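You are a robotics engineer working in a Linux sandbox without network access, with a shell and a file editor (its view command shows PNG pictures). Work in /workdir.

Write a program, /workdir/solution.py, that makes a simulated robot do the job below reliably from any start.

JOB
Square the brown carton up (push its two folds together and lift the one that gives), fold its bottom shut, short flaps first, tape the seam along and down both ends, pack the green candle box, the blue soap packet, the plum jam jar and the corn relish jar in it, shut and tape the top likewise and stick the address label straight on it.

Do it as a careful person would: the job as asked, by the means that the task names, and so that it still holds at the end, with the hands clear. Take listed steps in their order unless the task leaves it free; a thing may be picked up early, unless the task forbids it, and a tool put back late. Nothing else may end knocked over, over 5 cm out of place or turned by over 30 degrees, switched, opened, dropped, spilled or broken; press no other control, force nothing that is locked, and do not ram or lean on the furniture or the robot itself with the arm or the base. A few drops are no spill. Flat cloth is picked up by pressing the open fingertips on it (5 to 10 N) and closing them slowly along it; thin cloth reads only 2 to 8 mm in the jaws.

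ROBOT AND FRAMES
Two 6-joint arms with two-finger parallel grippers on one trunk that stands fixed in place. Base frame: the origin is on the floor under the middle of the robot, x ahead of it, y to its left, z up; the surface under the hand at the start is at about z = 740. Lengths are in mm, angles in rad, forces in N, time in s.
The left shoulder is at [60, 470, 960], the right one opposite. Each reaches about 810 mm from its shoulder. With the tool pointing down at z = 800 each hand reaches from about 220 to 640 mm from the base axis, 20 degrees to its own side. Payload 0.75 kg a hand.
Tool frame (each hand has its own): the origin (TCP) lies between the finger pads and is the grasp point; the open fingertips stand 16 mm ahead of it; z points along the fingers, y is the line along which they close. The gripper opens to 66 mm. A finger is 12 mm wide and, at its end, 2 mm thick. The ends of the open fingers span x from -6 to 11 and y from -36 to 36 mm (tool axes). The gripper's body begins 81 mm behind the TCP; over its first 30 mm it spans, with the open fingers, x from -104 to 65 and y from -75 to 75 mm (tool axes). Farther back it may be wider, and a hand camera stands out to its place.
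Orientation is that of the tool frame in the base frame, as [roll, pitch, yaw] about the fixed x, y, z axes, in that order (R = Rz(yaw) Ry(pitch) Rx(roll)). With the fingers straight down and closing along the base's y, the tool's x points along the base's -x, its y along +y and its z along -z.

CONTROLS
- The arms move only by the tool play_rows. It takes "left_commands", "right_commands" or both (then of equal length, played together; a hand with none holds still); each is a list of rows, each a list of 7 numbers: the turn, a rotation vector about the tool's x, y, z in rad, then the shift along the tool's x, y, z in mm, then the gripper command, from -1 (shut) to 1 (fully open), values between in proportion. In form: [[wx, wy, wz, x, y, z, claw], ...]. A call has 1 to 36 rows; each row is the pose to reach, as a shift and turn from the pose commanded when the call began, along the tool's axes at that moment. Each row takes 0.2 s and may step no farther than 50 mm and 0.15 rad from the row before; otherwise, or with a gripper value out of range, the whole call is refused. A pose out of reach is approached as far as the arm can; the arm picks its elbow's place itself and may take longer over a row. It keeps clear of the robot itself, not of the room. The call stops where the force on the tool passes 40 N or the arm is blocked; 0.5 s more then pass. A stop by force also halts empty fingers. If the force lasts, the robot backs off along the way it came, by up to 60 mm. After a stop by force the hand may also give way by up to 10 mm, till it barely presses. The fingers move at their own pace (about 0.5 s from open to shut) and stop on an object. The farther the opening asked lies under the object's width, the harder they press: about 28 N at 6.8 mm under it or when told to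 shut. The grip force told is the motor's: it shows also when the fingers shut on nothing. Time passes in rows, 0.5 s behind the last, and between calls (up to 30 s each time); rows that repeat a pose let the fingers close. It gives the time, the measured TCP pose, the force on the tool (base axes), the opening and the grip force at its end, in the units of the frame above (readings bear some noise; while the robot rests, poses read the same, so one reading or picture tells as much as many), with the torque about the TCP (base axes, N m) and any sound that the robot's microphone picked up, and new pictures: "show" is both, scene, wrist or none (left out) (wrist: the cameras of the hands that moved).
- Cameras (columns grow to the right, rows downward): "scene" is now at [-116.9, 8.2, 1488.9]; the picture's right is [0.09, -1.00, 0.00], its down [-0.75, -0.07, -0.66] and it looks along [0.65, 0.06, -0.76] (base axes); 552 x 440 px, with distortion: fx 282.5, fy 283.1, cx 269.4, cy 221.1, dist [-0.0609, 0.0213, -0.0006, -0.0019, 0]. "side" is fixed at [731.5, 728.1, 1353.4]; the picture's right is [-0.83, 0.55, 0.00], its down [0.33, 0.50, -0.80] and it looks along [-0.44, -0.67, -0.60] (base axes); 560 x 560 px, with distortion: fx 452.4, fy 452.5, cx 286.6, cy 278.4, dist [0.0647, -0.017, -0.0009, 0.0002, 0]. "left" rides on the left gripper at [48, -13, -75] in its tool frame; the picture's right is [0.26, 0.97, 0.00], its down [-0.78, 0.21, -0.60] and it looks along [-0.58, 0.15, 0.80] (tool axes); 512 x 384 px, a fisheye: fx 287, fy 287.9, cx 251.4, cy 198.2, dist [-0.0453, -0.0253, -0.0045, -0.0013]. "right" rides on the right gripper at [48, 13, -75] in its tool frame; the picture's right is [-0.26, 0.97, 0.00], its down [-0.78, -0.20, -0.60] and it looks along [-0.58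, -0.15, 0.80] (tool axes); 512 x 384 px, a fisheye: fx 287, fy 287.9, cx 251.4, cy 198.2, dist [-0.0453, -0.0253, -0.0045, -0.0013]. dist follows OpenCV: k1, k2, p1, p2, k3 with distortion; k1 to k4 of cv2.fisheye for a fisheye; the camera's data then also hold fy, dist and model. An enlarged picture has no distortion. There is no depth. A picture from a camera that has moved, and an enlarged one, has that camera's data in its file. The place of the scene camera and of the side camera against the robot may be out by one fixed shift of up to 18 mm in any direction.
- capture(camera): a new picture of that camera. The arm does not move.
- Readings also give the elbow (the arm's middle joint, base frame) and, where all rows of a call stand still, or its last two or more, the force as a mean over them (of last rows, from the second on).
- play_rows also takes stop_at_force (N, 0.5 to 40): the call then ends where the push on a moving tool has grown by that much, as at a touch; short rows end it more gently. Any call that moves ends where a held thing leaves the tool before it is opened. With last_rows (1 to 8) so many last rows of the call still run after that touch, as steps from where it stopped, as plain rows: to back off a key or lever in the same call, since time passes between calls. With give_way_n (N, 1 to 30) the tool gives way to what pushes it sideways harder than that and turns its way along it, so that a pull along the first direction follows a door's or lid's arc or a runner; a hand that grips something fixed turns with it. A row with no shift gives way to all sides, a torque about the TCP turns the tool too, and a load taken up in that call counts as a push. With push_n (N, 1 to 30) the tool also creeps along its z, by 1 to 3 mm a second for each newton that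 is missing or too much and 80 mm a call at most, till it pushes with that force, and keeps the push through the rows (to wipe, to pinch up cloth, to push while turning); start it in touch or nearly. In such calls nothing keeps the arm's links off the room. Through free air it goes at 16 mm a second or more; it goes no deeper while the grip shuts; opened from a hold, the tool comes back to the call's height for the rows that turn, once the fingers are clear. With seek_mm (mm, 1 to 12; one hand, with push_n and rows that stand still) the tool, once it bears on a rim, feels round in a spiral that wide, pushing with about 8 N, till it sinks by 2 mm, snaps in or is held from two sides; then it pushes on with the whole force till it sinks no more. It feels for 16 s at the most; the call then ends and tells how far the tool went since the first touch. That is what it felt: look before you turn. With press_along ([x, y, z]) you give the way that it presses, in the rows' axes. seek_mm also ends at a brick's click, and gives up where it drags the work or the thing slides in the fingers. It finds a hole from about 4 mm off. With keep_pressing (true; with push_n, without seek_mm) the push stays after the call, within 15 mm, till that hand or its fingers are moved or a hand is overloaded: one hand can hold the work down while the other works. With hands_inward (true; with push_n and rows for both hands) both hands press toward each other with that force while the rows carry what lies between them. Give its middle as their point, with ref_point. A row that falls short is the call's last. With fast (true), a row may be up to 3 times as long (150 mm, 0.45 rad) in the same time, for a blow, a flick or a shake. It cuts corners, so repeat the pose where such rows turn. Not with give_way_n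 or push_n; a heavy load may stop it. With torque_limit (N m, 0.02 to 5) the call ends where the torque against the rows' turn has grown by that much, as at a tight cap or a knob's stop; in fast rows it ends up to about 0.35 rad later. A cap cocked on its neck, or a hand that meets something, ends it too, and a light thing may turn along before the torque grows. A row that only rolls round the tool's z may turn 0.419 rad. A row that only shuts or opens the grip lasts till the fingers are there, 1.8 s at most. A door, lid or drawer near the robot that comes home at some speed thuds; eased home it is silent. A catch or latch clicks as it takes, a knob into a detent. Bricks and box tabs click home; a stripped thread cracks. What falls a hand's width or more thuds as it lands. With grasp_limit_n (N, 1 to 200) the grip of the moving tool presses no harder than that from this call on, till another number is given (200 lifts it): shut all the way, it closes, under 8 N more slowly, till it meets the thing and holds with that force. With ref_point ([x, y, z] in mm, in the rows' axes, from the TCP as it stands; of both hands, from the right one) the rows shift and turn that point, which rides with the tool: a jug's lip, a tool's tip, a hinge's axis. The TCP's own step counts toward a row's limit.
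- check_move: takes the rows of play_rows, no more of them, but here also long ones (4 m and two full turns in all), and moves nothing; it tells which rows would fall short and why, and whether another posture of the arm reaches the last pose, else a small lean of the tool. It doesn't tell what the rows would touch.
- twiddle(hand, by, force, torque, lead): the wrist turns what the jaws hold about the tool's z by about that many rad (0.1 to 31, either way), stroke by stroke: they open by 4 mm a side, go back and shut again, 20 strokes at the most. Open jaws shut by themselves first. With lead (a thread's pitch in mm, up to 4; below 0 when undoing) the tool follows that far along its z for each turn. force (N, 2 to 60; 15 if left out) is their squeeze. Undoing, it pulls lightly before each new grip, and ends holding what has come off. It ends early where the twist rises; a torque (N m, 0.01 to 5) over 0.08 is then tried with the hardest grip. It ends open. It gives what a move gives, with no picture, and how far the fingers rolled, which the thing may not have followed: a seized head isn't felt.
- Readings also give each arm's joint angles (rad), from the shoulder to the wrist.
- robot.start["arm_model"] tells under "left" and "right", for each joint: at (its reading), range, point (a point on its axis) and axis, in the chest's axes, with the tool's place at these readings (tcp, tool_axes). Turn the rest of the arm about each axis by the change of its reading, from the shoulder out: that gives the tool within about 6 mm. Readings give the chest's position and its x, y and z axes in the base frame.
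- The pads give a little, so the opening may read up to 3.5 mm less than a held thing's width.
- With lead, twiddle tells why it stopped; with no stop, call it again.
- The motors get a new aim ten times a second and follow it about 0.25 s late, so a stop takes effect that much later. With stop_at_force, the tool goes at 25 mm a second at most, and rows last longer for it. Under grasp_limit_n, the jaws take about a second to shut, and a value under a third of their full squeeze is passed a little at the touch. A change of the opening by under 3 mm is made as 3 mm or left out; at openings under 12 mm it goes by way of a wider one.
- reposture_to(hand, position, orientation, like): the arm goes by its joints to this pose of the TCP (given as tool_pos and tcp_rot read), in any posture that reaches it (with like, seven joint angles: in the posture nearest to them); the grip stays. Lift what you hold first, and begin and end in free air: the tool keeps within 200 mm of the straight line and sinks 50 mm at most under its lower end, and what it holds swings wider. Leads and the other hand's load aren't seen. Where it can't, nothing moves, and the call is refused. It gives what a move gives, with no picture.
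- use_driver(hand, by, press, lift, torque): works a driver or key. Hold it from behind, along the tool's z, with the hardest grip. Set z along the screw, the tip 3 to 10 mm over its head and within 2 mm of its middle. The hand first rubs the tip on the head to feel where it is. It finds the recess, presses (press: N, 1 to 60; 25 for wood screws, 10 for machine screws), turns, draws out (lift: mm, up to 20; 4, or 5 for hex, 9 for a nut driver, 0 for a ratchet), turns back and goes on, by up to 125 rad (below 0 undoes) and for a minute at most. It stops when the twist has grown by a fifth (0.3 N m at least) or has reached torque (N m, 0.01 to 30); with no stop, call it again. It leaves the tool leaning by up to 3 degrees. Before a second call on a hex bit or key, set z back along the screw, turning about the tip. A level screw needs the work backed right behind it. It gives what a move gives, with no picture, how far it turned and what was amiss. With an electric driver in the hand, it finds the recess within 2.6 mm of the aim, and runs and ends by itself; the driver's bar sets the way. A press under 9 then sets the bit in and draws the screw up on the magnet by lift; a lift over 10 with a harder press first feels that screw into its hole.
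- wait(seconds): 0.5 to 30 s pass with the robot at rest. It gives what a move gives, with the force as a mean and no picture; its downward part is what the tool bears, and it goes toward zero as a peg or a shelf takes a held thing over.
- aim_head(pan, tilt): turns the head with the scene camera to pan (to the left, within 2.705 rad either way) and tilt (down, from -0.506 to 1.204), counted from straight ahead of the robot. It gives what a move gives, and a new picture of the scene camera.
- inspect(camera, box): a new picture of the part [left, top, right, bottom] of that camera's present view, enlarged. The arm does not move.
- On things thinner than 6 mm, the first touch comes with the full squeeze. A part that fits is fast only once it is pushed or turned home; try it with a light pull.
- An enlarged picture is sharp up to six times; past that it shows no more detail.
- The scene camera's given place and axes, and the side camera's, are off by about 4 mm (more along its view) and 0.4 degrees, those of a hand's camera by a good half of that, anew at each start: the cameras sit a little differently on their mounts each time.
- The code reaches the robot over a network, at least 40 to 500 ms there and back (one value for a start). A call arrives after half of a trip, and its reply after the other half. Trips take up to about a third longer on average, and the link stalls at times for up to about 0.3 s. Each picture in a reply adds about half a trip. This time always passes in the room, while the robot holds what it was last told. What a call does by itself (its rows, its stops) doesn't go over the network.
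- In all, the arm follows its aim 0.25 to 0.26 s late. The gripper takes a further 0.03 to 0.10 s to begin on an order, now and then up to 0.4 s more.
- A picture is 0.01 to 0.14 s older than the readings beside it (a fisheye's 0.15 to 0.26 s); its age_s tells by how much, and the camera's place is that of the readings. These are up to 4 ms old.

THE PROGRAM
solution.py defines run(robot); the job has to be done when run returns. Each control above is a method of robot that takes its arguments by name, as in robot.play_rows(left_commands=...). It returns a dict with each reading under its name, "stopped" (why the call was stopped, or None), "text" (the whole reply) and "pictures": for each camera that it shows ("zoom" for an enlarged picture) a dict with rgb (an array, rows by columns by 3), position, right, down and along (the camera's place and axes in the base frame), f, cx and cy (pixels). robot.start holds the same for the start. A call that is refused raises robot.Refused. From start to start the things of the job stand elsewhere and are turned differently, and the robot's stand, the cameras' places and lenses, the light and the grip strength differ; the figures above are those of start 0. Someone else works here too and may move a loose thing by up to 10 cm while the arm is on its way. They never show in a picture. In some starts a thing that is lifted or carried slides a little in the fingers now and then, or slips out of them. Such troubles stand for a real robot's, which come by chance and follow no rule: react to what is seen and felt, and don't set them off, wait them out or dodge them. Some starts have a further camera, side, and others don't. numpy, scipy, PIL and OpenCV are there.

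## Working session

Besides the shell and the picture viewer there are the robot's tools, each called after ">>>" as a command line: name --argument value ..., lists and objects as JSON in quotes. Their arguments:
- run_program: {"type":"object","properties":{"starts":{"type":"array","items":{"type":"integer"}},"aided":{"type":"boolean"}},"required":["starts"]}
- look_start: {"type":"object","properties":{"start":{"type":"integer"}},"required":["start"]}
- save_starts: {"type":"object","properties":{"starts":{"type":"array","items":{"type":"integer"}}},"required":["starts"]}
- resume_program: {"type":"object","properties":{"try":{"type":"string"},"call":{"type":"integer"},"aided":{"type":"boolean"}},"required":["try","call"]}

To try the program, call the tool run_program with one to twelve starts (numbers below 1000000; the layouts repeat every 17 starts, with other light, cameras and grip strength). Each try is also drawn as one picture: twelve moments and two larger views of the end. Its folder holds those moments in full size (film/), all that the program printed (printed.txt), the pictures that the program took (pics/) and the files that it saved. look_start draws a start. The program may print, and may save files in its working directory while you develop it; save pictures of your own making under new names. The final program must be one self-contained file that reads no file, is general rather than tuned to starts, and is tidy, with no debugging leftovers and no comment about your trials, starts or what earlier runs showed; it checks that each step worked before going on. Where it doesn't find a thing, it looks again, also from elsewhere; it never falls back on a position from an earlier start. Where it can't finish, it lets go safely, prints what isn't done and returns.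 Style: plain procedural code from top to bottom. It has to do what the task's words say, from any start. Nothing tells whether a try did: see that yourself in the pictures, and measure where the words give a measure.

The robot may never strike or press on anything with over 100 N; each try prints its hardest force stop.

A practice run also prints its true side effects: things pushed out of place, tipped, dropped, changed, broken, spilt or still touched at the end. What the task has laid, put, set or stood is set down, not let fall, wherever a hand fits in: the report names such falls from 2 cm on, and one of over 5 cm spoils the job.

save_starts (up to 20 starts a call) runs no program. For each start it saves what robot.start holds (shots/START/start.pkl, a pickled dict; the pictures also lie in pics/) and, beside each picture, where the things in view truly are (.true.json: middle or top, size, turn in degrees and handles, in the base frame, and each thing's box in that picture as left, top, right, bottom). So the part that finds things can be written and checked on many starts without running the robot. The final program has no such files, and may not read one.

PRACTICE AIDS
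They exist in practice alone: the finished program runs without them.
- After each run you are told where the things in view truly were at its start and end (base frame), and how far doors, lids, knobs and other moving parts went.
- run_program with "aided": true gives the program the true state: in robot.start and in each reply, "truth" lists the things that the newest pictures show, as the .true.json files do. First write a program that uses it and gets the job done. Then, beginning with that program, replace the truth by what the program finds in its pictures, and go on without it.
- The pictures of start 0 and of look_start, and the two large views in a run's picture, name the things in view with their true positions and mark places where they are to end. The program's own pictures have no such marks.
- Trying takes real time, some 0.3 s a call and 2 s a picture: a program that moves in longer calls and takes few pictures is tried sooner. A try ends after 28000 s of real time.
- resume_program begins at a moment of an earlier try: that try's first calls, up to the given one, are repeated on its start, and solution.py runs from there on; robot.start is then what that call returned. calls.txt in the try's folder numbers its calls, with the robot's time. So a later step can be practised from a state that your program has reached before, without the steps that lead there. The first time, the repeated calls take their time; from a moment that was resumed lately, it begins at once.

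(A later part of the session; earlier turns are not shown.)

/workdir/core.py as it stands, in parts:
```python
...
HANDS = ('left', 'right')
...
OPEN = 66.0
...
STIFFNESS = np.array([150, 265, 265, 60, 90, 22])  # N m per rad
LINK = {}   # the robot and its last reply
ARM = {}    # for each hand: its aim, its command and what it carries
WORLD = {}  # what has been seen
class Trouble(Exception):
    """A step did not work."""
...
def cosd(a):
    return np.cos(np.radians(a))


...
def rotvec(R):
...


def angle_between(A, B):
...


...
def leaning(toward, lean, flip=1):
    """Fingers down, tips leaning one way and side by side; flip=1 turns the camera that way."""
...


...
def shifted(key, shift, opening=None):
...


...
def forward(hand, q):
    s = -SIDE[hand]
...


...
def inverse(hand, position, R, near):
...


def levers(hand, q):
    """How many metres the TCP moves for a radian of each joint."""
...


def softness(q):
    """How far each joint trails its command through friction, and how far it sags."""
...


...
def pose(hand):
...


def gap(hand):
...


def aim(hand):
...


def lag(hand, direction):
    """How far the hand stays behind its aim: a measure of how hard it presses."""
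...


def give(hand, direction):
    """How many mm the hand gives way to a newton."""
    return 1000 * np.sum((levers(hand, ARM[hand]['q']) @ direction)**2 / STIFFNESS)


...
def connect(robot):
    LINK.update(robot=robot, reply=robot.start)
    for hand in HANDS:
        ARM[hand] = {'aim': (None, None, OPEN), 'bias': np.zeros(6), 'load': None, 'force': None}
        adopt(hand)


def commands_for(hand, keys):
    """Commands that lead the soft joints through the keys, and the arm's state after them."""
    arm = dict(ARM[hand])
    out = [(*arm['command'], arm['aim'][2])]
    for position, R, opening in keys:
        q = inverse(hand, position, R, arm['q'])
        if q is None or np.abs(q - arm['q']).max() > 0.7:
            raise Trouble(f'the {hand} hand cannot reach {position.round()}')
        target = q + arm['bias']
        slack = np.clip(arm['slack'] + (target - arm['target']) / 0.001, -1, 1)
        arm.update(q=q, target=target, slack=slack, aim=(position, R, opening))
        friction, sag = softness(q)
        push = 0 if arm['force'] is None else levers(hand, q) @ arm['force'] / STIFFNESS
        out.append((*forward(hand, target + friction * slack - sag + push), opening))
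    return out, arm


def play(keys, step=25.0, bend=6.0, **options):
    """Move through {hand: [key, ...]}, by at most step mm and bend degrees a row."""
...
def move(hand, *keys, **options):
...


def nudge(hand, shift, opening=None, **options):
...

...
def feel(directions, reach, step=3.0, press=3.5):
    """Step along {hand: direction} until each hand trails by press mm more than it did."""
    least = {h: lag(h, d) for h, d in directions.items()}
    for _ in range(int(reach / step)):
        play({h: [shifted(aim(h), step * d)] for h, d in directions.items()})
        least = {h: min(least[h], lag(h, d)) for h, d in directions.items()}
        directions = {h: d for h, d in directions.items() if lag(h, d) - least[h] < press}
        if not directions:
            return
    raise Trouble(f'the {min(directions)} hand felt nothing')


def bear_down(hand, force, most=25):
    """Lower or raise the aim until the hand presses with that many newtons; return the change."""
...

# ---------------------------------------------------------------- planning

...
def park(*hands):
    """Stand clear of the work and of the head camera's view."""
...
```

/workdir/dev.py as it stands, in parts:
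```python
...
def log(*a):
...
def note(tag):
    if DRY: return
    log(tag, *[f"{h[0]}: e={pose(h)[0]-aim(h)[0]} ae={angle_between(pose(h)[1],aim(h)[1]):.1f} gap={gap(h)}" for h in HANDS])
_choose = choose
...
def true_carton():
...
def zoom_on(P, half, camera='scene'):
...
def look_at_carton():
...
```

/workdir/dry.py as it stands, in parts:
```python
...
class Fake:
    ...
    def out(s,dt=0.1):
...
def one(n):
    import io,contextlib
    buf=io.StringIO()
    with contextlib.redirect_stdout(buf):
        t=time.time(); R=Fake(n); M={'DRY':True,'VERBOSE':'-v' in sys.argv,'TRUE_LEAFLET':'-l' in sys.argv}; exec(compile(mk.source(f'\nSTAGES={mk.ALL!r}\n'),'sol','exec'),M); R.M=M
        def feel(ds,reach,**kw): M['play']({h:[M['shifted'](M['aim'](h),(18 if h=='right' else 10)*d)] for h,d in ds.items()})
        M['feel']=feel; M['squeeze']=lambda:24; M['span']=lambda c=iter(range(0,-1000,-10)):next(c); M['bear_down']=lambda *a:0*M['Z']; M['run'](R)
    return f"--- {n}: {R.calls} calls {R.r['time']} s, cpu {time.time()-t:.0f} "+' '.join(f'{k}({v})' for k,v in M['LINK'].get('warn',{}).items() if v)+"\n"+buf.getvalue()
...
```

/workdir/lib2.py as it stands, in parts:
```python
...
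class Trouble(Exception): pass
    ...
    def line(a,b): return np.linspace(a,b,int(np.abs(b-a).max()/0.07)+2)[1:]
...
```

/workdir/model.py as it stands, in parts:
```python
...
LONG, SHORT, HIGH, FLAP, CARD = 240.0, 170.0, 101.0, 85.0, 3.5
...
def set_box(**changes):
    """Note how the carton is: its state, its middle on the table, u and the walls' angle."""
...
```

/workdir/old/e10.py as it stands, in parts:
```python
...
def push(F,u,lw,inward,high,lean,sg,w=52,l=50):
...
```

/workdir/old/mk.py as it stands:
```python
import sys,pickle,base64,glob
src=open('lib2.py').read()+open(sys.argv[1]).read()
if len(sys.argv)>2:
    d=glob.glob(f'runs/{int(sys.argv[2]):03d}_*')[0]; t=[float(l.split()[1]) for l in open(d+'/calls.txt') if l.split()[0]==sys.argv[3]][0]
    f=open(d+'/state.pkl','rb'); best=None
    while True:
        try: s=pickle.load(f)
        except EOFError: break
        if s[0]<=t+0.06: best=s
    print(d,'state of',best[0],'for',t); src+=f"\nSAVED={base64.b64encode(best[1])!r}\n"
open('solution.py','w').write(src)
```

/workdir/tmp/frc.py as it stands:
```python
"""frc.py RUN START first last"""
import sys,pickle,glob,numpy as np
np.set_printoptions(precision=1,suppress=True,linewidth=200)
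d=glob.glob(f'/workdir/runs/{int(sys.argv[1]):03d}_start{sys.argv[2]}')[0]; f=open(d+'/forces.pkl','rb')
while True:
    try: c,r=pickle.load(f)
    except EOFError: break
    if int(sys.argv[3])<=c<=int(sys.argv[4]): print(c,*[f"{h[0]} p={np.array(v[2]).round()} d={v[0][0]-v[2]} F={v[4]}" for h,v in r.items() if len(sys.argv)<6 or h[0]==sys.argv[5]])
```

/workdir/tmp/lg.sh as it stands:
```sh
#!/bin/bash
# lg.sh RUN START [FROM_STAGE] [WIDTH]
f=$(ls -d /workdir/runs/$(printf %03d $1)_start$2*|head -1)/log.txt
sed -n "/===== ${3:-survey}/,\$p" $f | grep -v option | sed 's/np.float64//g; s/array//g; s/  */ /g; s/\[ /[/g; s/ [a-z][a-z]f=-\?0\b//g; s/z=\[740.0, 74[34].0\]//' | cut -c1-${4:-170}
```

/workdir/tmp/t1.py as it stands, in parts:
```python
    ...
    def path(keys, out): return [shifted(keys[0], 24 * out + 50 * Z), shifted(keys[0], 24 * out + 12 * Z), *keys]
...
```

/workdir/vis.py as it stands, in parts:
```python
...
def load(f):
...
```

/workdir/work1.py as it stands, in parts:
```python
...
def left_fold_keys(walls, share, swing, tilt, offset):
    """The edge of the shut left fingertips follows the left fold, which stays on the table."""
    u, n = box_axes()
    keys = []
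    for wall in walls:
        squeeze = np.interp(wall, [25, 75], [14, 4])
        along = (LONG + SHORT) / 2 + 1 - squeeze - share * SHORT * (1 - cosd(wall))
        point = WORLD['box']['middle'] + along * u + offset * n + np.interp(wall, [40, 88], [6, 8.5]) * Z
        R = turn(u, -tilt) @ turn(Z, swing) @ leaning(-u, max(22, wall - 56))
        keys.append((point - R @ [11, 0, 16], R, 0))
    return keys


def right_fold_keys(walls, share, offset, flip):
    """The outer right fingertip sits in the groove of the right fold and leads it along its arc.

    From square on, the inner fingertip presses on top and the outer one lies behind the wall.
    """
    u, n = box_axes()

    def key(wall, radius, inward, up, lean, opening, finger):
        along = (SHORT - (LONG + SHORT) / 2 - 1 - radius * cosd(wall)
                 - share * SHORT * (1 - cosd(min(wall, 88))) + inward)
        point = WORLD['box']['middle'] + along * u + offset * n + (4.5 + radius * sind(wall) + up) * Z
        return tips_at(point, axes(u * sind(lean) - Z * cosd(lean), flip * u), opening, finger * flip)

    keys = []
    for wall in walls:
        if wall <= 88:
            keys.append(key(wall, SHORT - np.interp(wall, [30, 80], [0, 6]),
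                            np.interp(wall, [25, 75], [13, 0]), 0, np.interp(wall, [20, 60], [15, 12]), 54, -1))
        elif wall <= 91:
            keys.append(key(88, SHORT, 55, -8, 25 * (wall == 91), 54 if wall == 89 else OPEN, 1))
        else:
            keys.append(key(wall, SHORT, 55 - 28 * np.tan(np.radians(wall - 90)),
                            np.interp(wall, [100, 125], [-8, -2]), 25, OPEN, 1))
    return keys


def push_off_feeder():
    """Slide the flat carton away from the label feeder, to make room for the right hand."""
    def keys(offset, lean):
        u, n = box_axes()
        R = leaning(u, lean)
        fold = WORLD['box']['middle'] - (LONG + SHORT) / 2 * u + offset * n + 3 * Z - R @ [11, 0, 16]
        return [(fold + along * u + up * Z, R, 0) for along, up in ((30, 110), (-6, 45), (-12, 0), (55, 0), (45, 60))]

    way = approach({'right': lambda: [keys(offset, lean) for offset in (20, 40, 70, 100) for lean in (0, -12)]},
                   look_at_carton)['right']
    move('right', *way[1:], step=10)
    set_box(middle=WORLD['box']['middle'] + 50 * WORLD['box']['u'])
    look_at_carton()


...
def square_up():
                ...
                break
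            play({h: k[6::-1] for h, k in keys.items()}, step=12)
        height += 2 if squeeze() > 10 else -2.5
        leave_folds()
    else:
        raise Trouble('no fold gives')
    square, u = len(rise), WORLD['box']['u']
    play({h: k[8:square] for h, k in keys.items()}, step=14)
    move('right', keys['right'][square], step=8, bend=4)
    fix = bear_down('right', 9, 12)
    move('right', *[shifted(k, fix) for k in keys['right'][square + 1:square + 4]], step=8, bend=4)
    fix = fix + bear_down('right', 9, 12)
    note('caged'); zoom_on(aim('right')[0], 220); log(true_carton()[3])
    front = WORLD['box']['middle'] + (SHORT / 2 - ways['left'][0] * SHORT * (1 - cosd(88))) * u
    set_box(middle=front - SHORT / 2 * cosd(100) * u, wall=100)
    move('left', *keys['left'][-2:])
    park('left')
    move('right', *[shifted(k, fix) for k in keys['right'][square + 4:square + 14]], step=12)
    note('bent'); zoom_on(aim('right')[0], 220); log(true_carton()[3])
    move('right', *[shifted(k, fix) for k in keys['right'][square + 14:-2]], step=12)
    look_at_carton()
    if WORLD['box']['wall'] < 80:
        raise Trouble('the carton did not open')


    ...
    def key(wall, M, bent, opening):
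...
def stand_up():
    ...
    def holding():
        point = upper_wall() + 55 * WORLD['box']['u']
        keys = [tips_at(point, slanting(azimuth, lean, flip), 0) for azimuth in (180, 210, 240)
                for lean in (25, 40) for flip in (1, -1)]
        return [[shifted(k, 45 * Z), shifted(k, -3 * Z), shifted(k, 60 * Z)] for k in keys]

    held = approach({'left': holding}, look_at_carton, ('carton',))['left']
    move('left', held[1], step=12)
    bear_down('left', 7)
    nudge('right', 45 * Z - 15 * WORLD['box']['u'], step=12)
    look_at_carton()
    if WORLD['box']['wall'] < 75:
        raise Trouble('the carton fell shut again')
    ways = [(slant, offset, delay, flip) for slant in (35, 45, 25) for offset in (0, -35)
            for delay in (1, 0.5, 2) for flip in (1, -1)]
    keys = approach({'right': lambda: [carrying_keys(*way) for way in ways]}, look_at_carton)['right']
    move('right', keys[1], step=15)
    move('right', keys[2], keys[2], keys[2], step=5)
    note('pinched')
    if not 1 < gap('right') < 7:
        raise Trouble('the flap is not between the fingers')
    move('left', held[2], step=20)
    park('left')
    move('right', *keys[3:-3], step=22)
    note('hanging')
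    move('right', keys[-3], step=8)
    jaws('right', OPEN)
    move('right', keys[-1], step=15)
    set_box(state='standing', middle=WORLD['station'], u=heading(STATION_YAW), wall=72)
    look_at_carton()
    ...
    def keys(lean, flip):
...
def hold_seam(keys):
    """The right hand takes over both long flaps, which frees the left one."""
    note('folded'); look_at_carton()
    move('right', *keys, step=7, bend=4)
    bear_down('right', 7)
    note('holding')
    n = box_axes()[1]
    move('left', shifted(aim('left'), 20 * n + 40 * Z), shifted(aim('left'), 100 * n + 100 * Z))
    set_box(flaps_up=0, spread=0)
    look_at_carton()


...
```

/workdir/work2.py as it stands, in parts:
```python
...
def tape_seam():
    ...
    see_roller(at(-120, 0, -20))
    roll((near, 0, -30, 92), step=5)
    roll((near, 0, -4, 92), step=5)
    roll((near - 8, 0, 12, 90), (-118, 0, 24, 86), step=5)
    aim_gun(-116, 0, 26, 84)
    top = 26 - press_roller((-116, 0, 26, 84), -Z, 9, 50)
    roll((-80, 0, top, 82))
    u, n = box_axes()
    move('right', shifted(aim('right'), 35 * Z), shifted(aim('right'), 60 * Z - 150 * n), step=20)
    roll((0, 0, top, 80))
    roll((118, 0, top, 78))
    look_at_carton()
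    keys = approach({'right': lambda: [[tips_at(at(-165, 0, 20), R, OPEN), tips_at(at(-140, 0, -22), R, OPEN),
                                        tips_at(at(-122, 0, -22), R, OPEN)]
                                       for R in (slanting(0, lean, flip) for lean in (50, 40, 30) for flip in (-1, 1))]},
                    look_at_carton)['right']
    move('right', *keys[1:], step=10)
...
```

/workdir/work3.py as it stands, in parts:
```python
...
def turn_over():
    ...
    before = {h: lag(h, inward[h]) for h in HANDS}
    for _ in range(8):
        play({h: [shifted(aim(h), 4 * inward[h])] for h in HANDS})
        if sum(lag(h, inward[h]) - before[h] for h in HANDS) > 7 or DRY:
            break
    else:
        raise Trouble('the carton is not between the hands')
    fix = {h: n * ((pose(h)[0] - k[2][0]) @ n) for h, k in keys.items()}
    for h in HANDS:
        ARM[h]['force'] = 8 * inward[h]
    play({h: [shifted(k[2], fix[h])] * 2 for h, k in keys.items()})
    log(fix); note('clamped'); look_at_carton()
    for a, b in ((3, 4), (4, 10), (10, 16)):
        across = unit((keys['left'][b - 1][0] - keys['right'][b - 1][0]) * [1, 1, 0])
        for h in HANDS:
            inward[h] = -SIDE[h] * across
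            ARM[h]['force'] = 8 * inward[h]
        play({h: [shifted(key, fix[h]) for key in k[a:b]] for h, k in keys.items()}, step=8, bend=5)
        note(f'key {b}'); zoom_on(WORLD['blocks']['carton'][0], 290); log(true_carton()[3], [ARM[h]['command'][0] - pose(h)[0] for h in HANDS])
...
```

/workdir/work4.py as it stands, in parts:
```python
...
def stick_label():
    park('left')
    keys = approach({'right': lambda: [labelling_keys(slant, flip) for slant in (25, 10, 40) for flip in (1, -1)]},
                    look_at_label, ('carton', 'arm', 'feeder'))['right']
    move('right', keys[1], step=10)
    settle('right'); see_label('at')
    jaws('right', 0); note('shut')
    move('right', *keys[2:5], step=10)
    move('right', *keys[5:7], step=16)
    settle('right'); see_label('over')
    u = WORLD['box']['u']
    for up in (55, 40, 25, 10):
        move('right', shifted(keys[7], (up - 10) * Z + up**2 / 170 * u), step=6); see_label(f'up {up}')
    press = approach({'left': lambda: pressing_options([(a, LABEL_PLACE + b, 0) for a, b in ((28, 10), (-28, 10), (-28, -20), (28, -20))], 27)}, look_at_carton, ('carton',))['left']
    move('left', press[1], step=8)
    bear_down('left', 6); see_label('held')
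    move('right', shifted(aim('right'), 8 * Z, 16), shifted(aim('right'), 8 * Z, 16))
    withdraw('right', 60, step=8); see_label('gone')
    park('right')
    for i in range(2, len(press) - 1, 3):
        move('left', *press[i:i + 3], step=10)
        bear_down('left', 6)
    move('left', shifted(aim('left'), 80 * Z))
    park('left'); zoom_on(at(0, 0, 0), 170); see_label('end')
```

```bash
cd /workdir && python3 tmp/pic.py 77 1 2 1 35 39 43 45 && cp tmp/m.png tmp/m1.png && python3 tmp/frc.py 77 0 12 22 l | cut -c1-200; tmp/lg.sh 70 5 square_up 220 | head -24
```

```text
12 l p=[308. 250. 802.] d=[-6.3  1.6 -4.5] F=[1.9, -0.6, 1.0]
13 l p=[309. 248. 762.] d=[-0.4 -1.9 -2.2] F=[-1.1, 1.2, 2.9]
14 l p=[309. 248. 759.] d=[-1.  -2.1 -2. ] F=[-2.1, 1.8, 2.9]
15 l p=[309. 248. 756.] d=[-1.1 -2.1 -2.3] F=[-1.6, 1.9, 2.3]
16 l p=[309. 248. 754.] d=[-1.  -2.6 -2.4] F=[-1.3, 1.2, 2.6]
17 l p=[310. 247. 752.] d=[-2.1 -1.7 -4.3] F=[-11.2, 8.5, 20.2]
18 l p=[311. 247. 752.] d=[-2.7 -1.3 -7.4] F=[-14.0, 11.7, 25.9]
19 l p=[311. 247. 752.] d=[-2.7 -1.3 -7.3] F=[-14.0, 12.4, 26.9]
20 l p=[311. 247. 752.] d=[-2.7 -1.3 -7.3] F=[-12.9, 12.2, 25.8]
21 l p=[311. 247. 752.] d=[-2.8 -1.3 -7.2] F=[-11.7, 12.0, 24.7]
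22 l p=[313. 247. 754.] d=[-4.6 -1.7 -8.7] F=[0.0, 0.2, 0.6]
[27 36.2] ===== square_up
[30 38.8] look [340. 21.1] yaw 90 wall 2 (off [0. 0.] 0 0) tilt=0  bw=178 lw=2 rw=2
[45 55.4] touch {'left': ([-0., -0., -2.]), 'right': ([0., 0., -2.])} 21.9
[45 55.4] squeezed l: e=[6.7 11.3 0.1] ae=1.4 gap=0.0 r: e=[0.3 -10.6 -4.1] ae=1.7 gap=56.0
[46 57.7] lifted 21.9 35.9 l: e=[12. 19.6 -0.1] ae=2.4 gap=0.0 r: e=[2.1 -16.3 -6.7] ae=2.3 gap=56.8
[47 57.7] tilt=11 z=[741.0, 791.0] bw=178 lw=2 rw=2
[50 62.6] look [333. 22.1] yaw 88 wall 2 (off [-7. 1.1] -2 0) tilt=0  bw=178 lw=2 rw=2
[53 65.3] look [333. 22.1] yaw 88 wall 2 (off [0. 0.] 0 0) tilt=0  bw=178 lw=2 rw=2
[68 81.7] touch {'left': ([-0. , -0. , -2.2]), 'right': ([0. , 0. , -0.5])} 22.9
[68 81.7] squeezed l: e=[8. 13.4 0.4] ae=1.8 gap=0.0 r: e=[-2.4 -9.2 -3.5] ae=1.6 gap=56.0
[69 84.1] lifted 22.9 21.2 l: e=[10.6 13.4 0.3] ae=2.0 gap=0.0 r: e=[0.2 -7.5 -2.5] ae=1.3 gap=56.0
[70 84.1] tilt=0 z=[740.0, 745.0] bw=147 lw=33 rw=33
[74 93.0] caged l: e=[3.9 5. -0.8] ae=0.8 gap=0.0 r: e=[-0.4 4.1 9.7] ae=1.8 gap=66.0
[75 93.0] tilt=0  bw=91 lw=89 rw=89
[78 102.0] bent l: e=[-0.3 1.7 -0.1] ae=0.3 gap=0.0 r: e=[0.4 3.2 2.9] ae=0.9 gap=66.0
[79 102.0] tilt=0  bw=51 lw=129 rw=129
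[81 104.5] look [334.8 -1.7] yaw 86 wall 108 (off [2.9 7.7] -2 8) tilt=0  bw=72 lw=108 rw=108
[81 104.5] ===== stand_up
[83 108.9] look [334.8 -1.7] yaw 86 wall 108 (off [0. 0.] 0 0) tilt=0  bw=72 lw=108 rw=108
[89 115.3] look [336.9 -5.1] yaw 86 wall 108 (off [2. -3.4] 0 0) tilt=0  bw=72 lw=108 rw=108
[91 123.8] look [336.9 -4.8] yaw 86 wall 109 (off [0. 0.3] 0 0) tilt=0  bw=71 lw=109 rw=109
[96 130.3] pinched l: e=[4.5 0.3 8.4] ae=1.3 gap=0.0 r: e=[2.2 2.9 -0.2] ae=1.4 gap=3.6
[99 142.0] hanging l: e=[0.7 0.4 0.7] ae=0.3 gap=0.0 r: e=[1.2 1. 5.7] ae=1.7 gap=2.4
[103 147.1] look [395.7 22.6] yaw 28 wall 76 (off [30.7 17.6] -7 4) tilt=90 z=[826.0, 927.0] bbf=-5 btf=2 bw=104 fbf=-7 lw=76 rbf=-1 rw=76
```

View /workdir/tmp/m1.png

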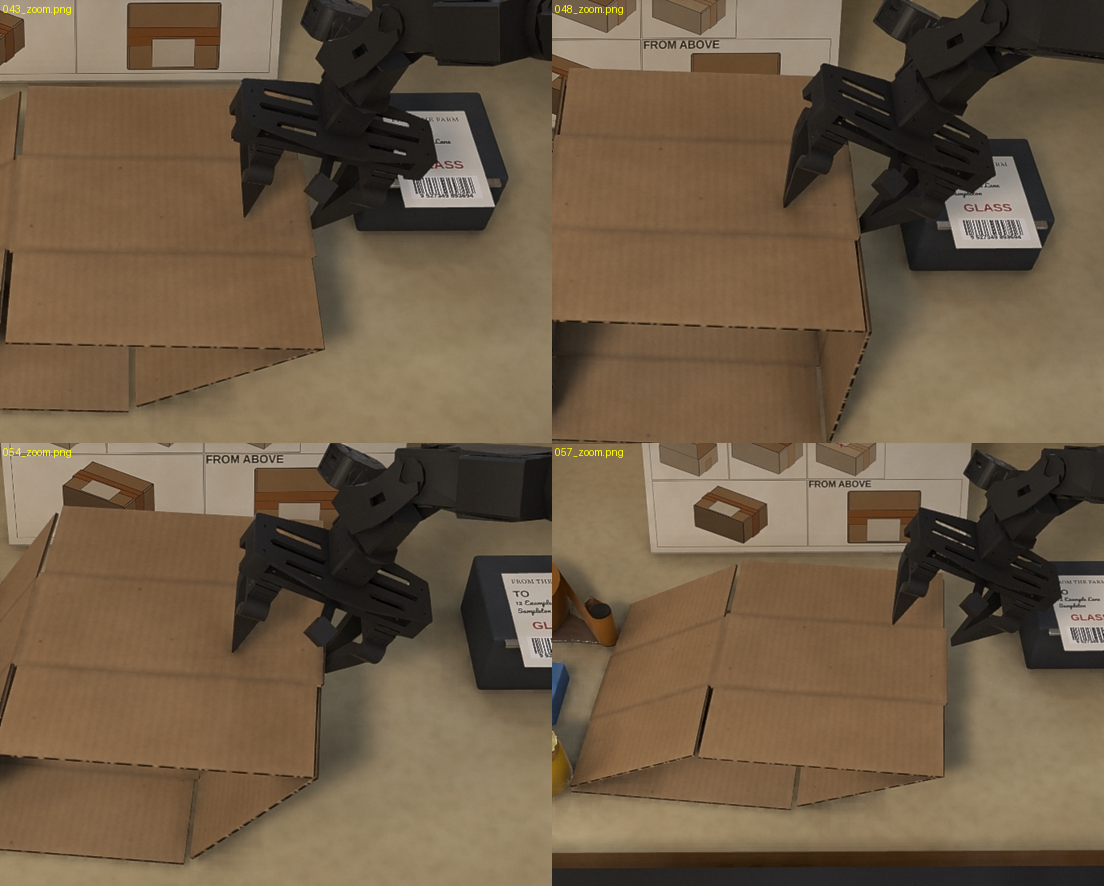

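```bash
cd /workdir && cat tmp/frc.py; python3 tmp/frc.py 77 0 14 22 r | cut -c1-200; python3 tmp/frc.py 77 1 19 42 | cut -c1-200
```

```text
"""frc.py RUN START first last"""
import sys,pickle,glob,numpy as np
np.set_printoptions(precision=1,suppress=True,linewidth=200)
d=glob.glob(f'/workdir/runs/{int(sys.argv[1]):03d}_start{sys.argv[2]}')[0]; f=open(d+'/forces.pkl','rb')
while True:
    try: c,r=pickle.load(f)
    except EOFError: break
    if int(sys.argv[3])<=c<=int(sys.argv[4]): print(c,*[f"{h[0]} p={np.array(v[2]).round()} d={v[0][0]-v[2]} F={v[4]}" for h,v in r.items() if len(sys.argv)<6 or h[0]==sys.argv[5]])
14 r p=[ 356. -178.  779.] d=[-3.5 -3.7 -9.2] F=[1.2, 0.1, 2.6]
15 r p=[ 355. -178.  776.] d=[-2.7 -3.6 -9. ] F=[1.3, 0.1, 1.9]
16 r p=[ 355. -179.  772.] d=[-2.2 -3.1 -8.6] F=[-0.5, 0.0, 1.9]
17 r p=[ 355. -179.  768.] d=[-2.2 -3.3 -7.3] F=[0.6, -0.3, 1.6]
18 r p=[ 355. -178.  766.] d=[-2.7 -3.9 -8.5] F=[0.8, 0.6, 2.1]
19 r p=[ 354. -179.  762.] d=[-1.9 -3.2 -7.6] F=[0.4, -0.4, 2.7]
20 r p=[ 354. -179.  762.] d=[-1.4 -2.9 -9.7] F=[-2.5, -3.0, 8.4]
21 r p=[ 355. -178.  762.] d=[ -0.8  -2.4 -12.1] F=[-7.5, -7.4, 14.8]
22 r p=[ 355. -178.  764.] d=[ 1.7 -1.3 13. ] F=[1.0, 0.5, 0.9]
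19 l p=[441. 255. 808.] d=[ 8.1 -2.5 13.8] F=[0.2, -0.8, -2.4] r p=[ 394. -178.  821.] d=[-2.8 -3.7 -7.6] F=[0.0, -0.8, -0.2]
20 l p=[439. 254. 808.] d=[-0.3 -2.1 -3.7] F=[-3.0, 1.3, 1.8] r p=[ 400. -177.  823.] d=[7.  2.  9.5] F=[-0.7, -0.6, -1.4]
21 l p=[436. 255. 763.] d=[-0.6 -1.1 -4. ] F=[-1.6, 0.7, 2.3] r p=[ 400. -178.  782.] d=[-2.9 -4.5 -8.4] F=[1.8, 1.0, 1.5]
22 l p=[437. 255. 761.] d=[ 0.4 -1.4 -3.8] F=[-2.1, 0.5, 2.9] r p=[ 400. -178.  779.] d=[-3.  -4.4 -8.4] F=[1.3, 0.5, 2.3]
23 l p=[439. 254. 759.] d=[ 0.  -1.  -3.6] F=[-2.3, 1.2, 1.2] r p=[ 399. -178.  775.] d=[-2.5 -4.1 -7.6] F=[0.4, -0.2, 2.7]
24 l p=[440. 254. 756.] d=[ 0.9 -1.7 -3.1] F=[-3.4, 2.1, 2.2] r p=[ 399. -178.  773.] d=[-2.3 -3.9 -8. ] F=[0.0, 0.5, 3.1]
25 l p=[440. 253. 755.] d=[ 0.8 -1.5 -5. ] F=[-5.8, 4.1, 6.3] r p=[ 399. -178.  769.] d=[-1.9 -3.8 -7.7] F=[1.1, -0.7, 2.0]
26 l p=[440. 253. 755.] d=[ 0.8 -1.5 -5. ] F=[-5.9, 5.0, 6.4] r p=[ 400. -178.  767.] d=[-2.8 -4.3 -8.1] F=[1.5, 0.7, 2.3]
27 l p=[441. 253. 755.] d=[ 0.7 -1.4 -5. ] F=[-4.7, 3.8, 6.5] r p=[ 399. -178.  763.] d=[-1.7 -3.7 -7.4] F=[0.6, 0.8, 2.3]
28 l p=[441. 253. 755.] d=[ 0.7 -1.4 -4.9] F=[-4.9, 4.0, 6.9] r p=[ 399. -178.  763.] d=[-1.3 -3.3 -9.7] F=[-2.0, -3.3, 8.0]
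29 l p=[441. 253. 755.] d=[ 0.6 -1.4 -4.9] F=[-4.5, 4.1, 6.2] r p=[ 399. -178.  763.] d=[ -0.5  -2.7 -12.2] F=[-4.9, -5.2, 13.2]
30 l p=[441. 253. 755.] d=[ 0.6 -1.4 -4.9] F=[-7.9, 5.0, 10.6] r p=[ 398. -180.  778.] d=[ 4.   1.2 10.1] F=[1.0, -0.1, -2.0]
31 l p=[441. 253. 755.] d=[ 4.4 -2.9  8.1] F=[-0.4, 0.6, 0.4] r p=[ 399. -178.  774.] d=[-1.8 -3.9 -8.6] F=[0.6, 0.4, 2.1]
32 l p=[441. 251. 755.] d=[-0.3 -5.6 -4.5] F=[-5.2, 7.1, 11.4] r p=[ 398. -169.  775.] d=[ 0.5 -0.5 -5.1] F=[-3.7, -3.5, 1.8]
33 l p=[448. 242. 755.] d=[ -7.5 -16.7  -4.4] F=[-4.8, 16.8, 9.9] r p=[ 401. -161.  770.] d=[-1.6 11.9 -2.2] F=[-8.4, -17.4, 7.6]
34 l p=[450. 223. 755.] d=[ -9.6 -16.5  -4.2] F=[-2.9, 12.1, 7.4] r p=[ 404. -154.  859.] d=[-1.5 11.1 12. ] F=[-1.8, -8.5, -0.4]
36 l p=[445. 114. 754.] d=[-7.9 -2.2 -7.5] F=[0.9, 4.5, 5.4] r p=[ 402. -131.  934.] d=[-1.4  2.9 -8.3] F=[-3.6, -5.6, 1.9]
37 l p=[445. 114. 754.] d=[-8.  -1.8 -7.4] F=[2.3, 2.9, 5.0] r p=[ 403. -126.  932.] d=[ -2.3   0.2 -12.5] F=[-4.6, -6.5, 7.0]
38 l p=[445. 114. 754.] d=[-8.  -1.7 -7.4] F=[1.6, 3.8, 5.2] r p=[ 400. -136.  915.] d=[ 0.4 -2.3  0.2] F=[3.8, 3.2, 3.8]
40 l p=[441. 138. 797.] d=[-0.8 -2.1 14.1] F=[4.8, -2.5, -2.4] r p=[ 400. -137.  913.] d=[ 0.5 -1.1  1.7] F=[3.3, 2.5, 0.2]
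41 l p=[ 312.  538. 1090.] d=[-5.7 -0.4  2.1] F=[3.7, 1.3, 1.0] r p=[ 400. -137.  913.] d=[ 0.5 -1.1  1.7] F=[2.8, 2.1, 0.2]
42 l p=[ 311.  539. 1090.] d=[-4.8 -0.9  2. ] F=[3.5, 0.9, 2.6] r p=[403. -49. 882.] d=[-1.5  4.  -8.9] F=[-4.8, -7.3, 3.7]
```

```bash
cd /workdir && export OMP_NUM_THREADS=1 && cat > tmp/db.py <<'E'
import sys,pickle,glob,numpy as np; sys.path.insert(0,'/workdir')
import core as K
from scipy.spatial.transform import Rotation as Rot
import cv2
rows=[]
for d in sorted(glob.glob('/workdir/runs/07*_start*')):
    try: f=open(d+'/forces.pkl','rb')
    except: continue
    st=int(d.split('start')[1])
    while True:
        try: c,r=pickle.load(f)
        except EOFError: break
        for h,v in r.items():
            qj=np.delete(np.array(v[1]),2); R=Rot.from_euler('xyz',v[3]).as_matrix()
            q=K.inverse(h,np.array(v[2]),R,qj); qc=K.inverse(h,*v[0],qj)
            if q is None or qc is None or abs(q[4])<0.3: continue
            J=K.levers(h,q); W=np.array([K.rotvec(K.forward(h,q+e)[1]@K.forward(h,q)[1].T)*1000 for e in np.eye(6)/1000])
            tau=-(J@np.array(v[4])+W@np.array(v[5]))
            rows.append((st,h=='left',*(qc-q+K.softness(q)[1])*1000,*tau,K.softness(q)[0][1]*1000))
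A=np.array(rows); np.save('/workdir/tmp/db.npy',A); print(A.shape)
im=np.full((760,1200,3),255,np.uint8)
for j in range(6):
    x0,y0=(j%3)*400+200,(j//3)*380+190; sx=4; sy=170/[6,10,6,1.5,3,0.5][j]
    cv2.line(im,(x0-190,y0),(x0+190,y0),(180,)*3); 
    for e in range(-40,41,10): cv2.line(im,(x0+e*sx,y0-180),(x0+e*sx,y0+180),(220,)*3)
    for r in A:
        x,y=int(x0+r[2+j]*sx),int(y0-r[8+j]*sy)
        if abs(x-x0)<195 and abs(y-y0)<185: cv2.circle(im,(x,y),1,((0,0,255) if r[1] else (255,0,0)) if r[0]==5 else (0,160,0),-1)
cv2.imwrite('/workdir/tmp/m.png',im)
E
python3 tmp/db.py
```

```text
(1578, 15)
```

View /workdir/tmp/m.png

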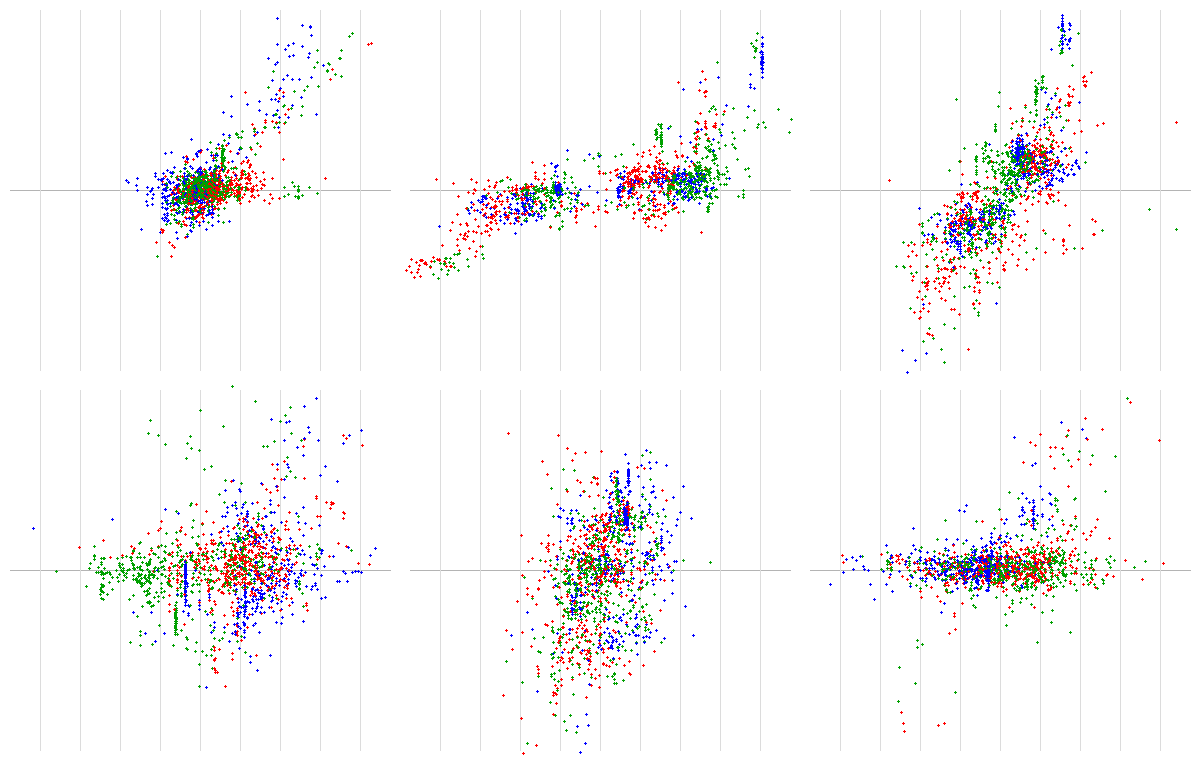

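```bash
cd /workdir && export OMP_NUM_THREADS=1
python3 - <<'E'
import re
s=open('core.py').read()
a=s.index('def feel('); b=s.index('# ---------------------------------------------------------------- planning')
s=s[:a]+'''def feel(directions, reach, step=3.0):
    """Step along {hand: direction} until each hand meets something."""
    def effort(hand):
        return np.array([lag(hand, directions[hand]) / 3.5, push(hand, directions[hand]) / 7])

    least = {h: effort(h) for h in directions}
    for i in range(int(reach / step)):
        play({h: [shifted(aim(h), step * directions[h])] for h in least})
        least = {h: np.minimum(e, effort(h)) for h, e in least.items() if (effort(h) - e).sum() < 1.5}
        if not least:
            return
    raise Trouble(f'the {min(least)} hand felt nothing')


def bear(hand, force, direction=-Z):
    """Press with that many newtons, also through the moves that follow, until ease is called."""
    arm = ARM[hand]
    for _ in range(6):
        lack = force - push(hand, direction)
        if abs(lack) < 2.5:
            return
        arm['force'] = np.clip(arm['force'] @ direction + 0.7 * lack, -30, 45) * direction
        move(hand, aim(hand))


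def ease(*hands):
    for hand in hands:
        ARM[hand]['force'] = np.zeros(3)


'''+s[b:]
s=s.replace('''def give(hand, direction):''','''def push(hand, direction):
    return -np.array(LINK['reply'][hand + '_contact_force']) @ direction


def give(hand, direction):''')
s=s.replace("'load': None, 'force': None}","'load': None, 'force': np.zeros(3)}")
s=s.replace('''        push = 0 if arm['force'] is None else levers(hand, q) @ arm['force'] / STIFFNESS
        out.append((*forward(hand, target + friction * slack - sag + push), opening))''','''        strain = levers(hand, q) @ arm['force'] / STIFFNESS if arm['force'].any() else 0
        out.append((*forward(hand, target + friction * slack - sag + strain), opening))''')
s=s.replace("for i in range(int(reach / step)):\n        play({h: [shifted(aim(h), step * directions","for _ in range(int(reach / step)):\n        play({h: [shifted(aim(h), step * directions")
open('core.py','w').write(s)

s=open('work1.py').read()
a=s.index("    move('right', keys['right'][square], step=8, bend=4)"); b=s.index("    look_at_carton()\n    if WORLD['box']['wall'] < 80")
s=s[:a]+'''    move('right', keys['right'][square], step=8, bend=4)
    bear('right', 9)
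    move('right', *keys['right'][square + 1:square + 6], step=8, bend=4)
    bear('right', 14)
    note('caged'); zoom_on(aim('right')[0], 220); log(true_carton()[3])
    front = WORLD['box']['middle'] + (SHORT / 2 - ways['left'][0] * SHORT * (1 - cosd(88))) * u
    set_box(middle=front - SHORT / 2 * cosd(100) * u, wall=100)
    move('left', *keys['left'][-2:])
    park('left')
    for first in (square + 6, square + 10):
        move('right', *keys['right'][first:first + 4], step=12)
        bear('right', 12)
        note('bent'); zoom_on(aim('right')[0], 220); log(true_carton()[3])
    move('right', *keys['right'][square + 14:-2], step=12)
'''+s[b:]
s=s.replace("up = np","up = np")
s=s.replace("keys.append(key(88, SHORT, 55, -8, 25","keys.append(key(88, SHORT, 55, -3, 25")
s=s.replace('''55 - 28 * np.tan(np.radians(wall - 90)),
                            np.interp(wall, [100, 125], [-8, -2]), 25, OPEN, 1))''','''55 - 28 * np.tan(np.radians(wall - 90)), -3, 25, OPEN, 1))''')
s=s.replace("leaning(-u, max(22, wall - 56))","leaning(-u, max(22, wall - 54))")
s=s.replace('''    bear_down('left', 7)
    nudge('right',''','''    bear('left', 8)
    ease('right')
    nudge('right',''')
s=s.replace("    move('left', held[2], step=20)","    ease('left')\n    move('left', held[2], step=20)")
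s=s.replace("bear_down('right', 7)","bear('right', 9)")
open('work1.py','w').write(s)
s=open('work2.py').read()
s=s.replace("    move('right', shifted(aim('right'), 35 * Z), shifted","    ease('right')\n    move('right', shifted(aim('right'), 35 * Z), shifted")
open('work2.py','w').write(s)
s=open('work3.py').read()
s=s.replace("    for h in HANDS:\n        ARM[h]['force'] = None\n","    ease(*HANDS)\n")
open('work3.py','w').write(s)
s=open('work4.py').read()
s=s.replace("bear_down('left', 6); see","bear('left', 7); see")
s=s.replace('''        move('left', *press[i:i + 3], step=10)
        bear_down('left', 6)
''','''        ease('left')
        move('left', *press[i:i + 3], step=10)
        bear('left', 8)
    ease('left')
''')
open('work4.py','w').write(s)
s=open('dry.py').read()
s=s.replace("M['bear_down']=lambda *a:0*M['Z']","M['bear']=lambda *a:None")
open('dry.py','w').write(s)
s=open('dev.py').read()
s=s.replace('''ae={angle_between(pose(h)[1],aim(h)[1]):.1f} gap={gap(h)}"''','''F={np.array(LINK['reply'][h+'_contact_force']).round()} gap={gap(h):.0f}"''')
open('dev.py','w').write(s)
E
grep -n "bear_down\|'force'" *.py | grep -v "^solution\|^lib2"; sed -n '/^def catch_folds/,/^def leave/p' work1.py | head -5; python3 dry.py 1
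```

```text
core.py:221:        ARM[hand] = {'aim': (None, None, OPEN), 'bias': np.zeros(6), 'load': None, 'force': np.zeros(3)}
core.py:237:        strain = levers(hand, q) @ arm['force'] / STIFFNESS if arm['force'].any() else 0
core.py:327:        arm['force'] = np.clip(arm['force'] @ direction + 0.7 * lack, -30, 45) * direction
core.py:333:        ARM[hand]['force'] = np.zeros(3)
work3.py:51:        ARM[h]['force'] = 8 * inward[h]
work3.py:58:            ARM[h]['force'] = 8 * inward[h]
def catch_folds(ways, walls, height):
    """Feel for the table, bring the right fingertip to a height over it and close in on the folds.

    Returns each hand's keys for the angles in walls, put right by what was felt.
    """
--- 1: 312 calls 736.9 s, cpu 10 stick_label:l(arm=-11)
   option: slide blue soap packet [410. 298.] [425. 324.] [2, 21]
   option ('right', 0, 24)
```

```bash
cd /workdir && export OMP_NUM_THREADS=1 && python3 - <<'E'
s=open('core.py').read()
s=s.replace('''        least = {h: np.minimum(e, effort(h)) for h, e in least.items() if (effort(h) - e).sum() < 1.5}
''','''        least = {h: np.minimum(e, effort(h)) for h, e in least.items()}
        for hand in [h for h, e in least.items() if (effort(h) - e).sum() > 1.5]:
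            del least[hand]
            nudge(hand, -step * directions[hand])
''')
open('core.py','w').write(s)
E
python3 mk.py survey stick_label
```

```text
(no output)
```

>>> run_program --starts '[0,1]' --aided true

```text
start 0: the program ran to its end; ended at 37 s after 26 calls; force stops 1, the hardest at 41 N; side effects: none; picture: runs/078_start0/film.png
truly, at the start (base frame, mm): brown carton middle [330.0, 102.0, 742.0], turned -85.0 degrees; green candle box middle [404.0, 404.0, 760.0], turned -83.0 degrees; brown carton inside top [286.0, 98.0, 828.0], turned -85.0 degrees; blue soap packet middle [418.0, 279.0, 755.0], turned 7.0 degrees; plum jam jar middle [293.0, 464.0, 773.0], turned -162.0 degrees; corn relish jar middle [319.0, 370.0, 773.0], turned -106.0 degrees; address label middle [419.0, -360.0, 815.0], turned -74.0 degrees; brown carton back bottom flap middle [252.0, -75.0, 752.0], turned to 0.0 degrees (shut 90.0, open 0.0); brown carton back wall middle [345.0, -67.0, 752.0], turned to 178.0 degrees (shut 90.0, open 0.0); brown carton front bottom flap middle [237.0, 94.0, 742.0], turned to 0.0 degrees (shut 90.0, open 0.0); brown carton left bottom flap middle [237.0, 129.0, 749.0], turned to 0.0 degrees (shut 90.0, open 0.0); brown carton left wall middle [327.0, 137.0, 749.0], turned to 2.0 degrees (shut 90.0, open 0.0); brown carton back top flap middle [439.0, -58.0, 752.0], turned to 0.0 degrees (shut 90.0, open 0.0); brown carton front top flap middle [423.0, 111.0, 742.0], turned to 0.0 degrees (shut 90.0, open 0.0); brown carton left top flap middle [416.0, 146.0, 749.0], turned to 0.0 degrees (shut 90.0, open 0.0); red tape gun middle [596.0, 426.0, 769.0], turned -77.0 degrees
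truly, at the end (base frame, mm): brown carton middle [330.0, 102.0, 742.0], turned -85.0 degrees; green candle box middle [404.0, 404.0, 760.0], turned -83.0 degrees; brown carton inside top [286.0, 98.0, 828.0], turned -85.0 degrees; blue soap packet middle [418.0, 279.0, 755.0], turned 7.0 degrees; plum jam jar middle [293.0, 464.0, 773.0], turned -162.0 degrees; corn relish jar middle [319.0, 370.0, 773.0], turned -106.0 degrees; address label middle [419.0, -360.0, 815.0], turned -74.0 degrees; brown carton back wall middle [345.0, -67.0, 752.0], turned to 178.0 degrees (shut 90.0, open 0.0); brown carton right top flap middle [438.0, -94.0, 745.0], turned to -0.0 degrees (shut 90.0, open 0.0); brown carton left wall middle [327.0, 137.0, 749.0], turned to 2.0 degrees (shut 90.0, open 0.0); brown carton back top flap middle [439.0, -58.0, 752.0], turned to 0.0 degrees (shut 90.0, open 0.0); brown carton left bottom flap middle [237.0, 129.0, 749.0], turned to 0.0 degrees (shut 90.0, open 0.0); brown carton back bottom flap middle [252.0, -75.0, 752.0], turned to 0.0 degrees (shut 90.0, open 0.0); brown carton left top flap middle [416.0, 146.0, 749.0], turned to 0.0 degrees (shut 90.0, open 0.0); brown carton front bottom flap middle [237.0, 94.0, 742.0], turned to 0.0 degrees (shut 90.0, open 0.0); brown carton front top flap middle [423.0, 111.0, 742.0], turned to 0.0 degrees (shut 90.0, open 0.0)
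truly, parts that move: brown carton back bottom flap turns from 90 (shut) to 0 (open) degrees: 0 at the start, 0 to 0 on the way, 0 at the end; brown carton back wall turns from 90 (shut) to 0 (open) degrees: 178 at the start, 178 to 178 on the way, 178 at the end; brown carton front bottom flap turns from 90 (shut) to 0 (open) degrees: 0 at the start, 0 to 0 on the way, 0 at the end; brown carton left bottom flap turns from 90 (shut) to 0 (open) degrees: 0 at the start, 0 to 0 on the way, 0 at the end; brown carton left wall turns from 90 (shut) to 0 (open) degrees: 2 at the start, 2 to 2 on the way, 2 at the end; brown carton back top flap turns from 90 (shut) to 0 (open) degrees: 0 at the start, 0 to 0 on the way, 0 at the end; brown carton front top flap turns from 90 (shut) to 0 (open) degrees: 0 at the start, 0 to 0 on the way, 0 at the end; brown carton left top flap turns from 90 (shut) to 0 (open) degrees: 0 at the start, 0 to 0 on the way, 0 at the end
TROUBLE in free_carton stopped in row 2 (left hand): the force on the tool passed its limit at 41 N (the readings are from after the stop); the commanded pose is now the measured one ['free_carton:699', 'catch_folds:675', 'play:270']

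start 1: the program ran to its end; ended at 250 s after 129 calls; force stops 0; side effects: none; picture: runs/078_start1/film.png
truly, at the start (base frame, mm): brown carton middle [415.0, 105.0, 742.0], turned -90.0 degrees; green candle box middle [333.0, 484.0, 760.0], turned -99.0 degrees; brown carton inside top [370.0, 105.0, 828.0], turned -90.0 degrees; blue soap packet middle [410.0, 298.0, 755.0], turned -4.0 degrees; plum jam jar middle [335.0, 375.0, 773.0], turned 77.0 degrees; corn relish jar middle [324.0, 295.0, 773.0], turned -175.0 degrees; address label middle [495.0, -300.0, 815.0], turned -90.0 degrees; brown carton back bottom flap middle [321.0, -65.0, 752.0], turned to 0.0 degrees (shut 90.0, open 0.0); brown carton back wall middle [415.0, -65.0, 752.0], turned to 178.0 degrees (shut 90.0, open 0.0); brown carton front bottom flap middle [321.0, 105.0, 742.0], turned to 0.0 degrees (shut 90.0, open 0.0); brown carton left bottom flap middle [325.0, 140.0, 749.0], turned to 0.0 degrees (shut 90.0, open 0.0); brown carton back top flap middle [509.0, -65.0, 752.0], turned to 0.0 degrees (shut 90.0, open 0.0); brown carton left wall middle [415.0, 140.0, 749.0], turned to 2.0 degrees (shut 90.0, open 0.0); brown carton front top flap middle [509.0, 105.0, 742.0], turned to 0.0 degrees (shut 90.0, open 0.0); brown carton left top flap middle [505.0, 140.0, 749.0], turned to 0.0 degrees (shut 90.0, open 0.0); red tape gun middle [550.0, 406.0, 769.0], turned -82.0 degrees
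truly, at the end (base frame, mm): brown carton middle [372.0, 130.0, 876.0], turned -137.0 degrees; green candle box middle [333.0, 484.0, 760.0], turned -99.0 degrees; brown carton inside top [430.0, 67.0, 921.0], turned -137.0 degrees; blue soap packet middle [428.0, 324.0, 755.0], turned -3.0 degrees; plum jam jar middle [335.0, 375.0, 773.0], turned 77.0 degrees; corn relish jar middle [324.0, 295.0, 773.0], turned -175.0 degrees; address label middle [495.0, -300.0, 815.0], turned -90.0 degrees; brown carton back bottom flap middle [490.0, 2.0, 970.0], turned to -1.4 degrees (shut 90.0, open 0.0); brown carton front bottom flap middle [368.0, 135.0, 969.0], turned to -7.7 degrees (shut 90.0, open 0.0); brown carton left bottom flap middle [504.0, 134.0, 960.0], turned to 30.6 degrees (shut 90.0, open 0.0); brown carton right bottom flap middle [335.0, -21.0, 965.0], turned to -11.0 degrees (shut 90.0, open 0.0); brown carton back wall middle [490.0, 3.0, 876.0], turned to 89.8 degrees (shut 90.0, open 0.0); brown carton left wall middle [521.0, 149.0, 876.0], turned to 90.2 degrees (shut 90.0, open 0.0); brown carton right wall middle [341.0, -16.0, 876.0], turned to 90.2 degrees (shut 90.0, open 0.0); brown carton back top flap middle [487.0, 5.0, 783.0], turned to 4.7 degrees (shut 90.0, open 0.0); brown carton front top flap middle [368.0, 134.0, 782.0], turned to -7.6 degrees (shut 90.0, open 0.0)
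truly, parts that move: brown carton back bottom flap turns from 90 (shut) to 0 (open) degrees: 0 at the start, -11 to 0 on the way, -1.4 at the end; brown carton back wall turns from 90 (shut) to 0 (open) degrees: 178 at the start, 45 to 178 on the way, 89.8 at the end; brown carton front bottom flap turns from 90 (shut) to 0 (open) degrees: 0 at the start, -23.5 to 0.3 on the way, -7.7 at the end; brown carton left bottom flap turns from 90 (shut) to 0 (open) degrees: 0 at the start, 0 to 60.9 on the way, 30.6 at the end; brown carton back top flap turns from 90 (shut) to 0 (open) degrees: 0 at the start, 0 to 8.7 on the way, 4.7 at the end; brown carton left wall turns from 90 (shut) to 0 (open) degrees: 2 at the start, 2 to 135 on the way, 90.2 at the end; brown carton front top flap turns from 90 (shut) to 0 (open) degrees: 0 at the start, -19.7 to 1.6 on the way, -7.6 at the end; brown carton left top flap turns from 90 (shut) to 0 (open) degrees: 0 at the start, 0 to 0.4 on the way, 0.4 at the end
TROUBLE in fold_long_flaps the right hand cannot reach [564.  27. 997.] ['fold_long_flaps:947', 'approach:498', 'choose:1424', 'choose:437']
```

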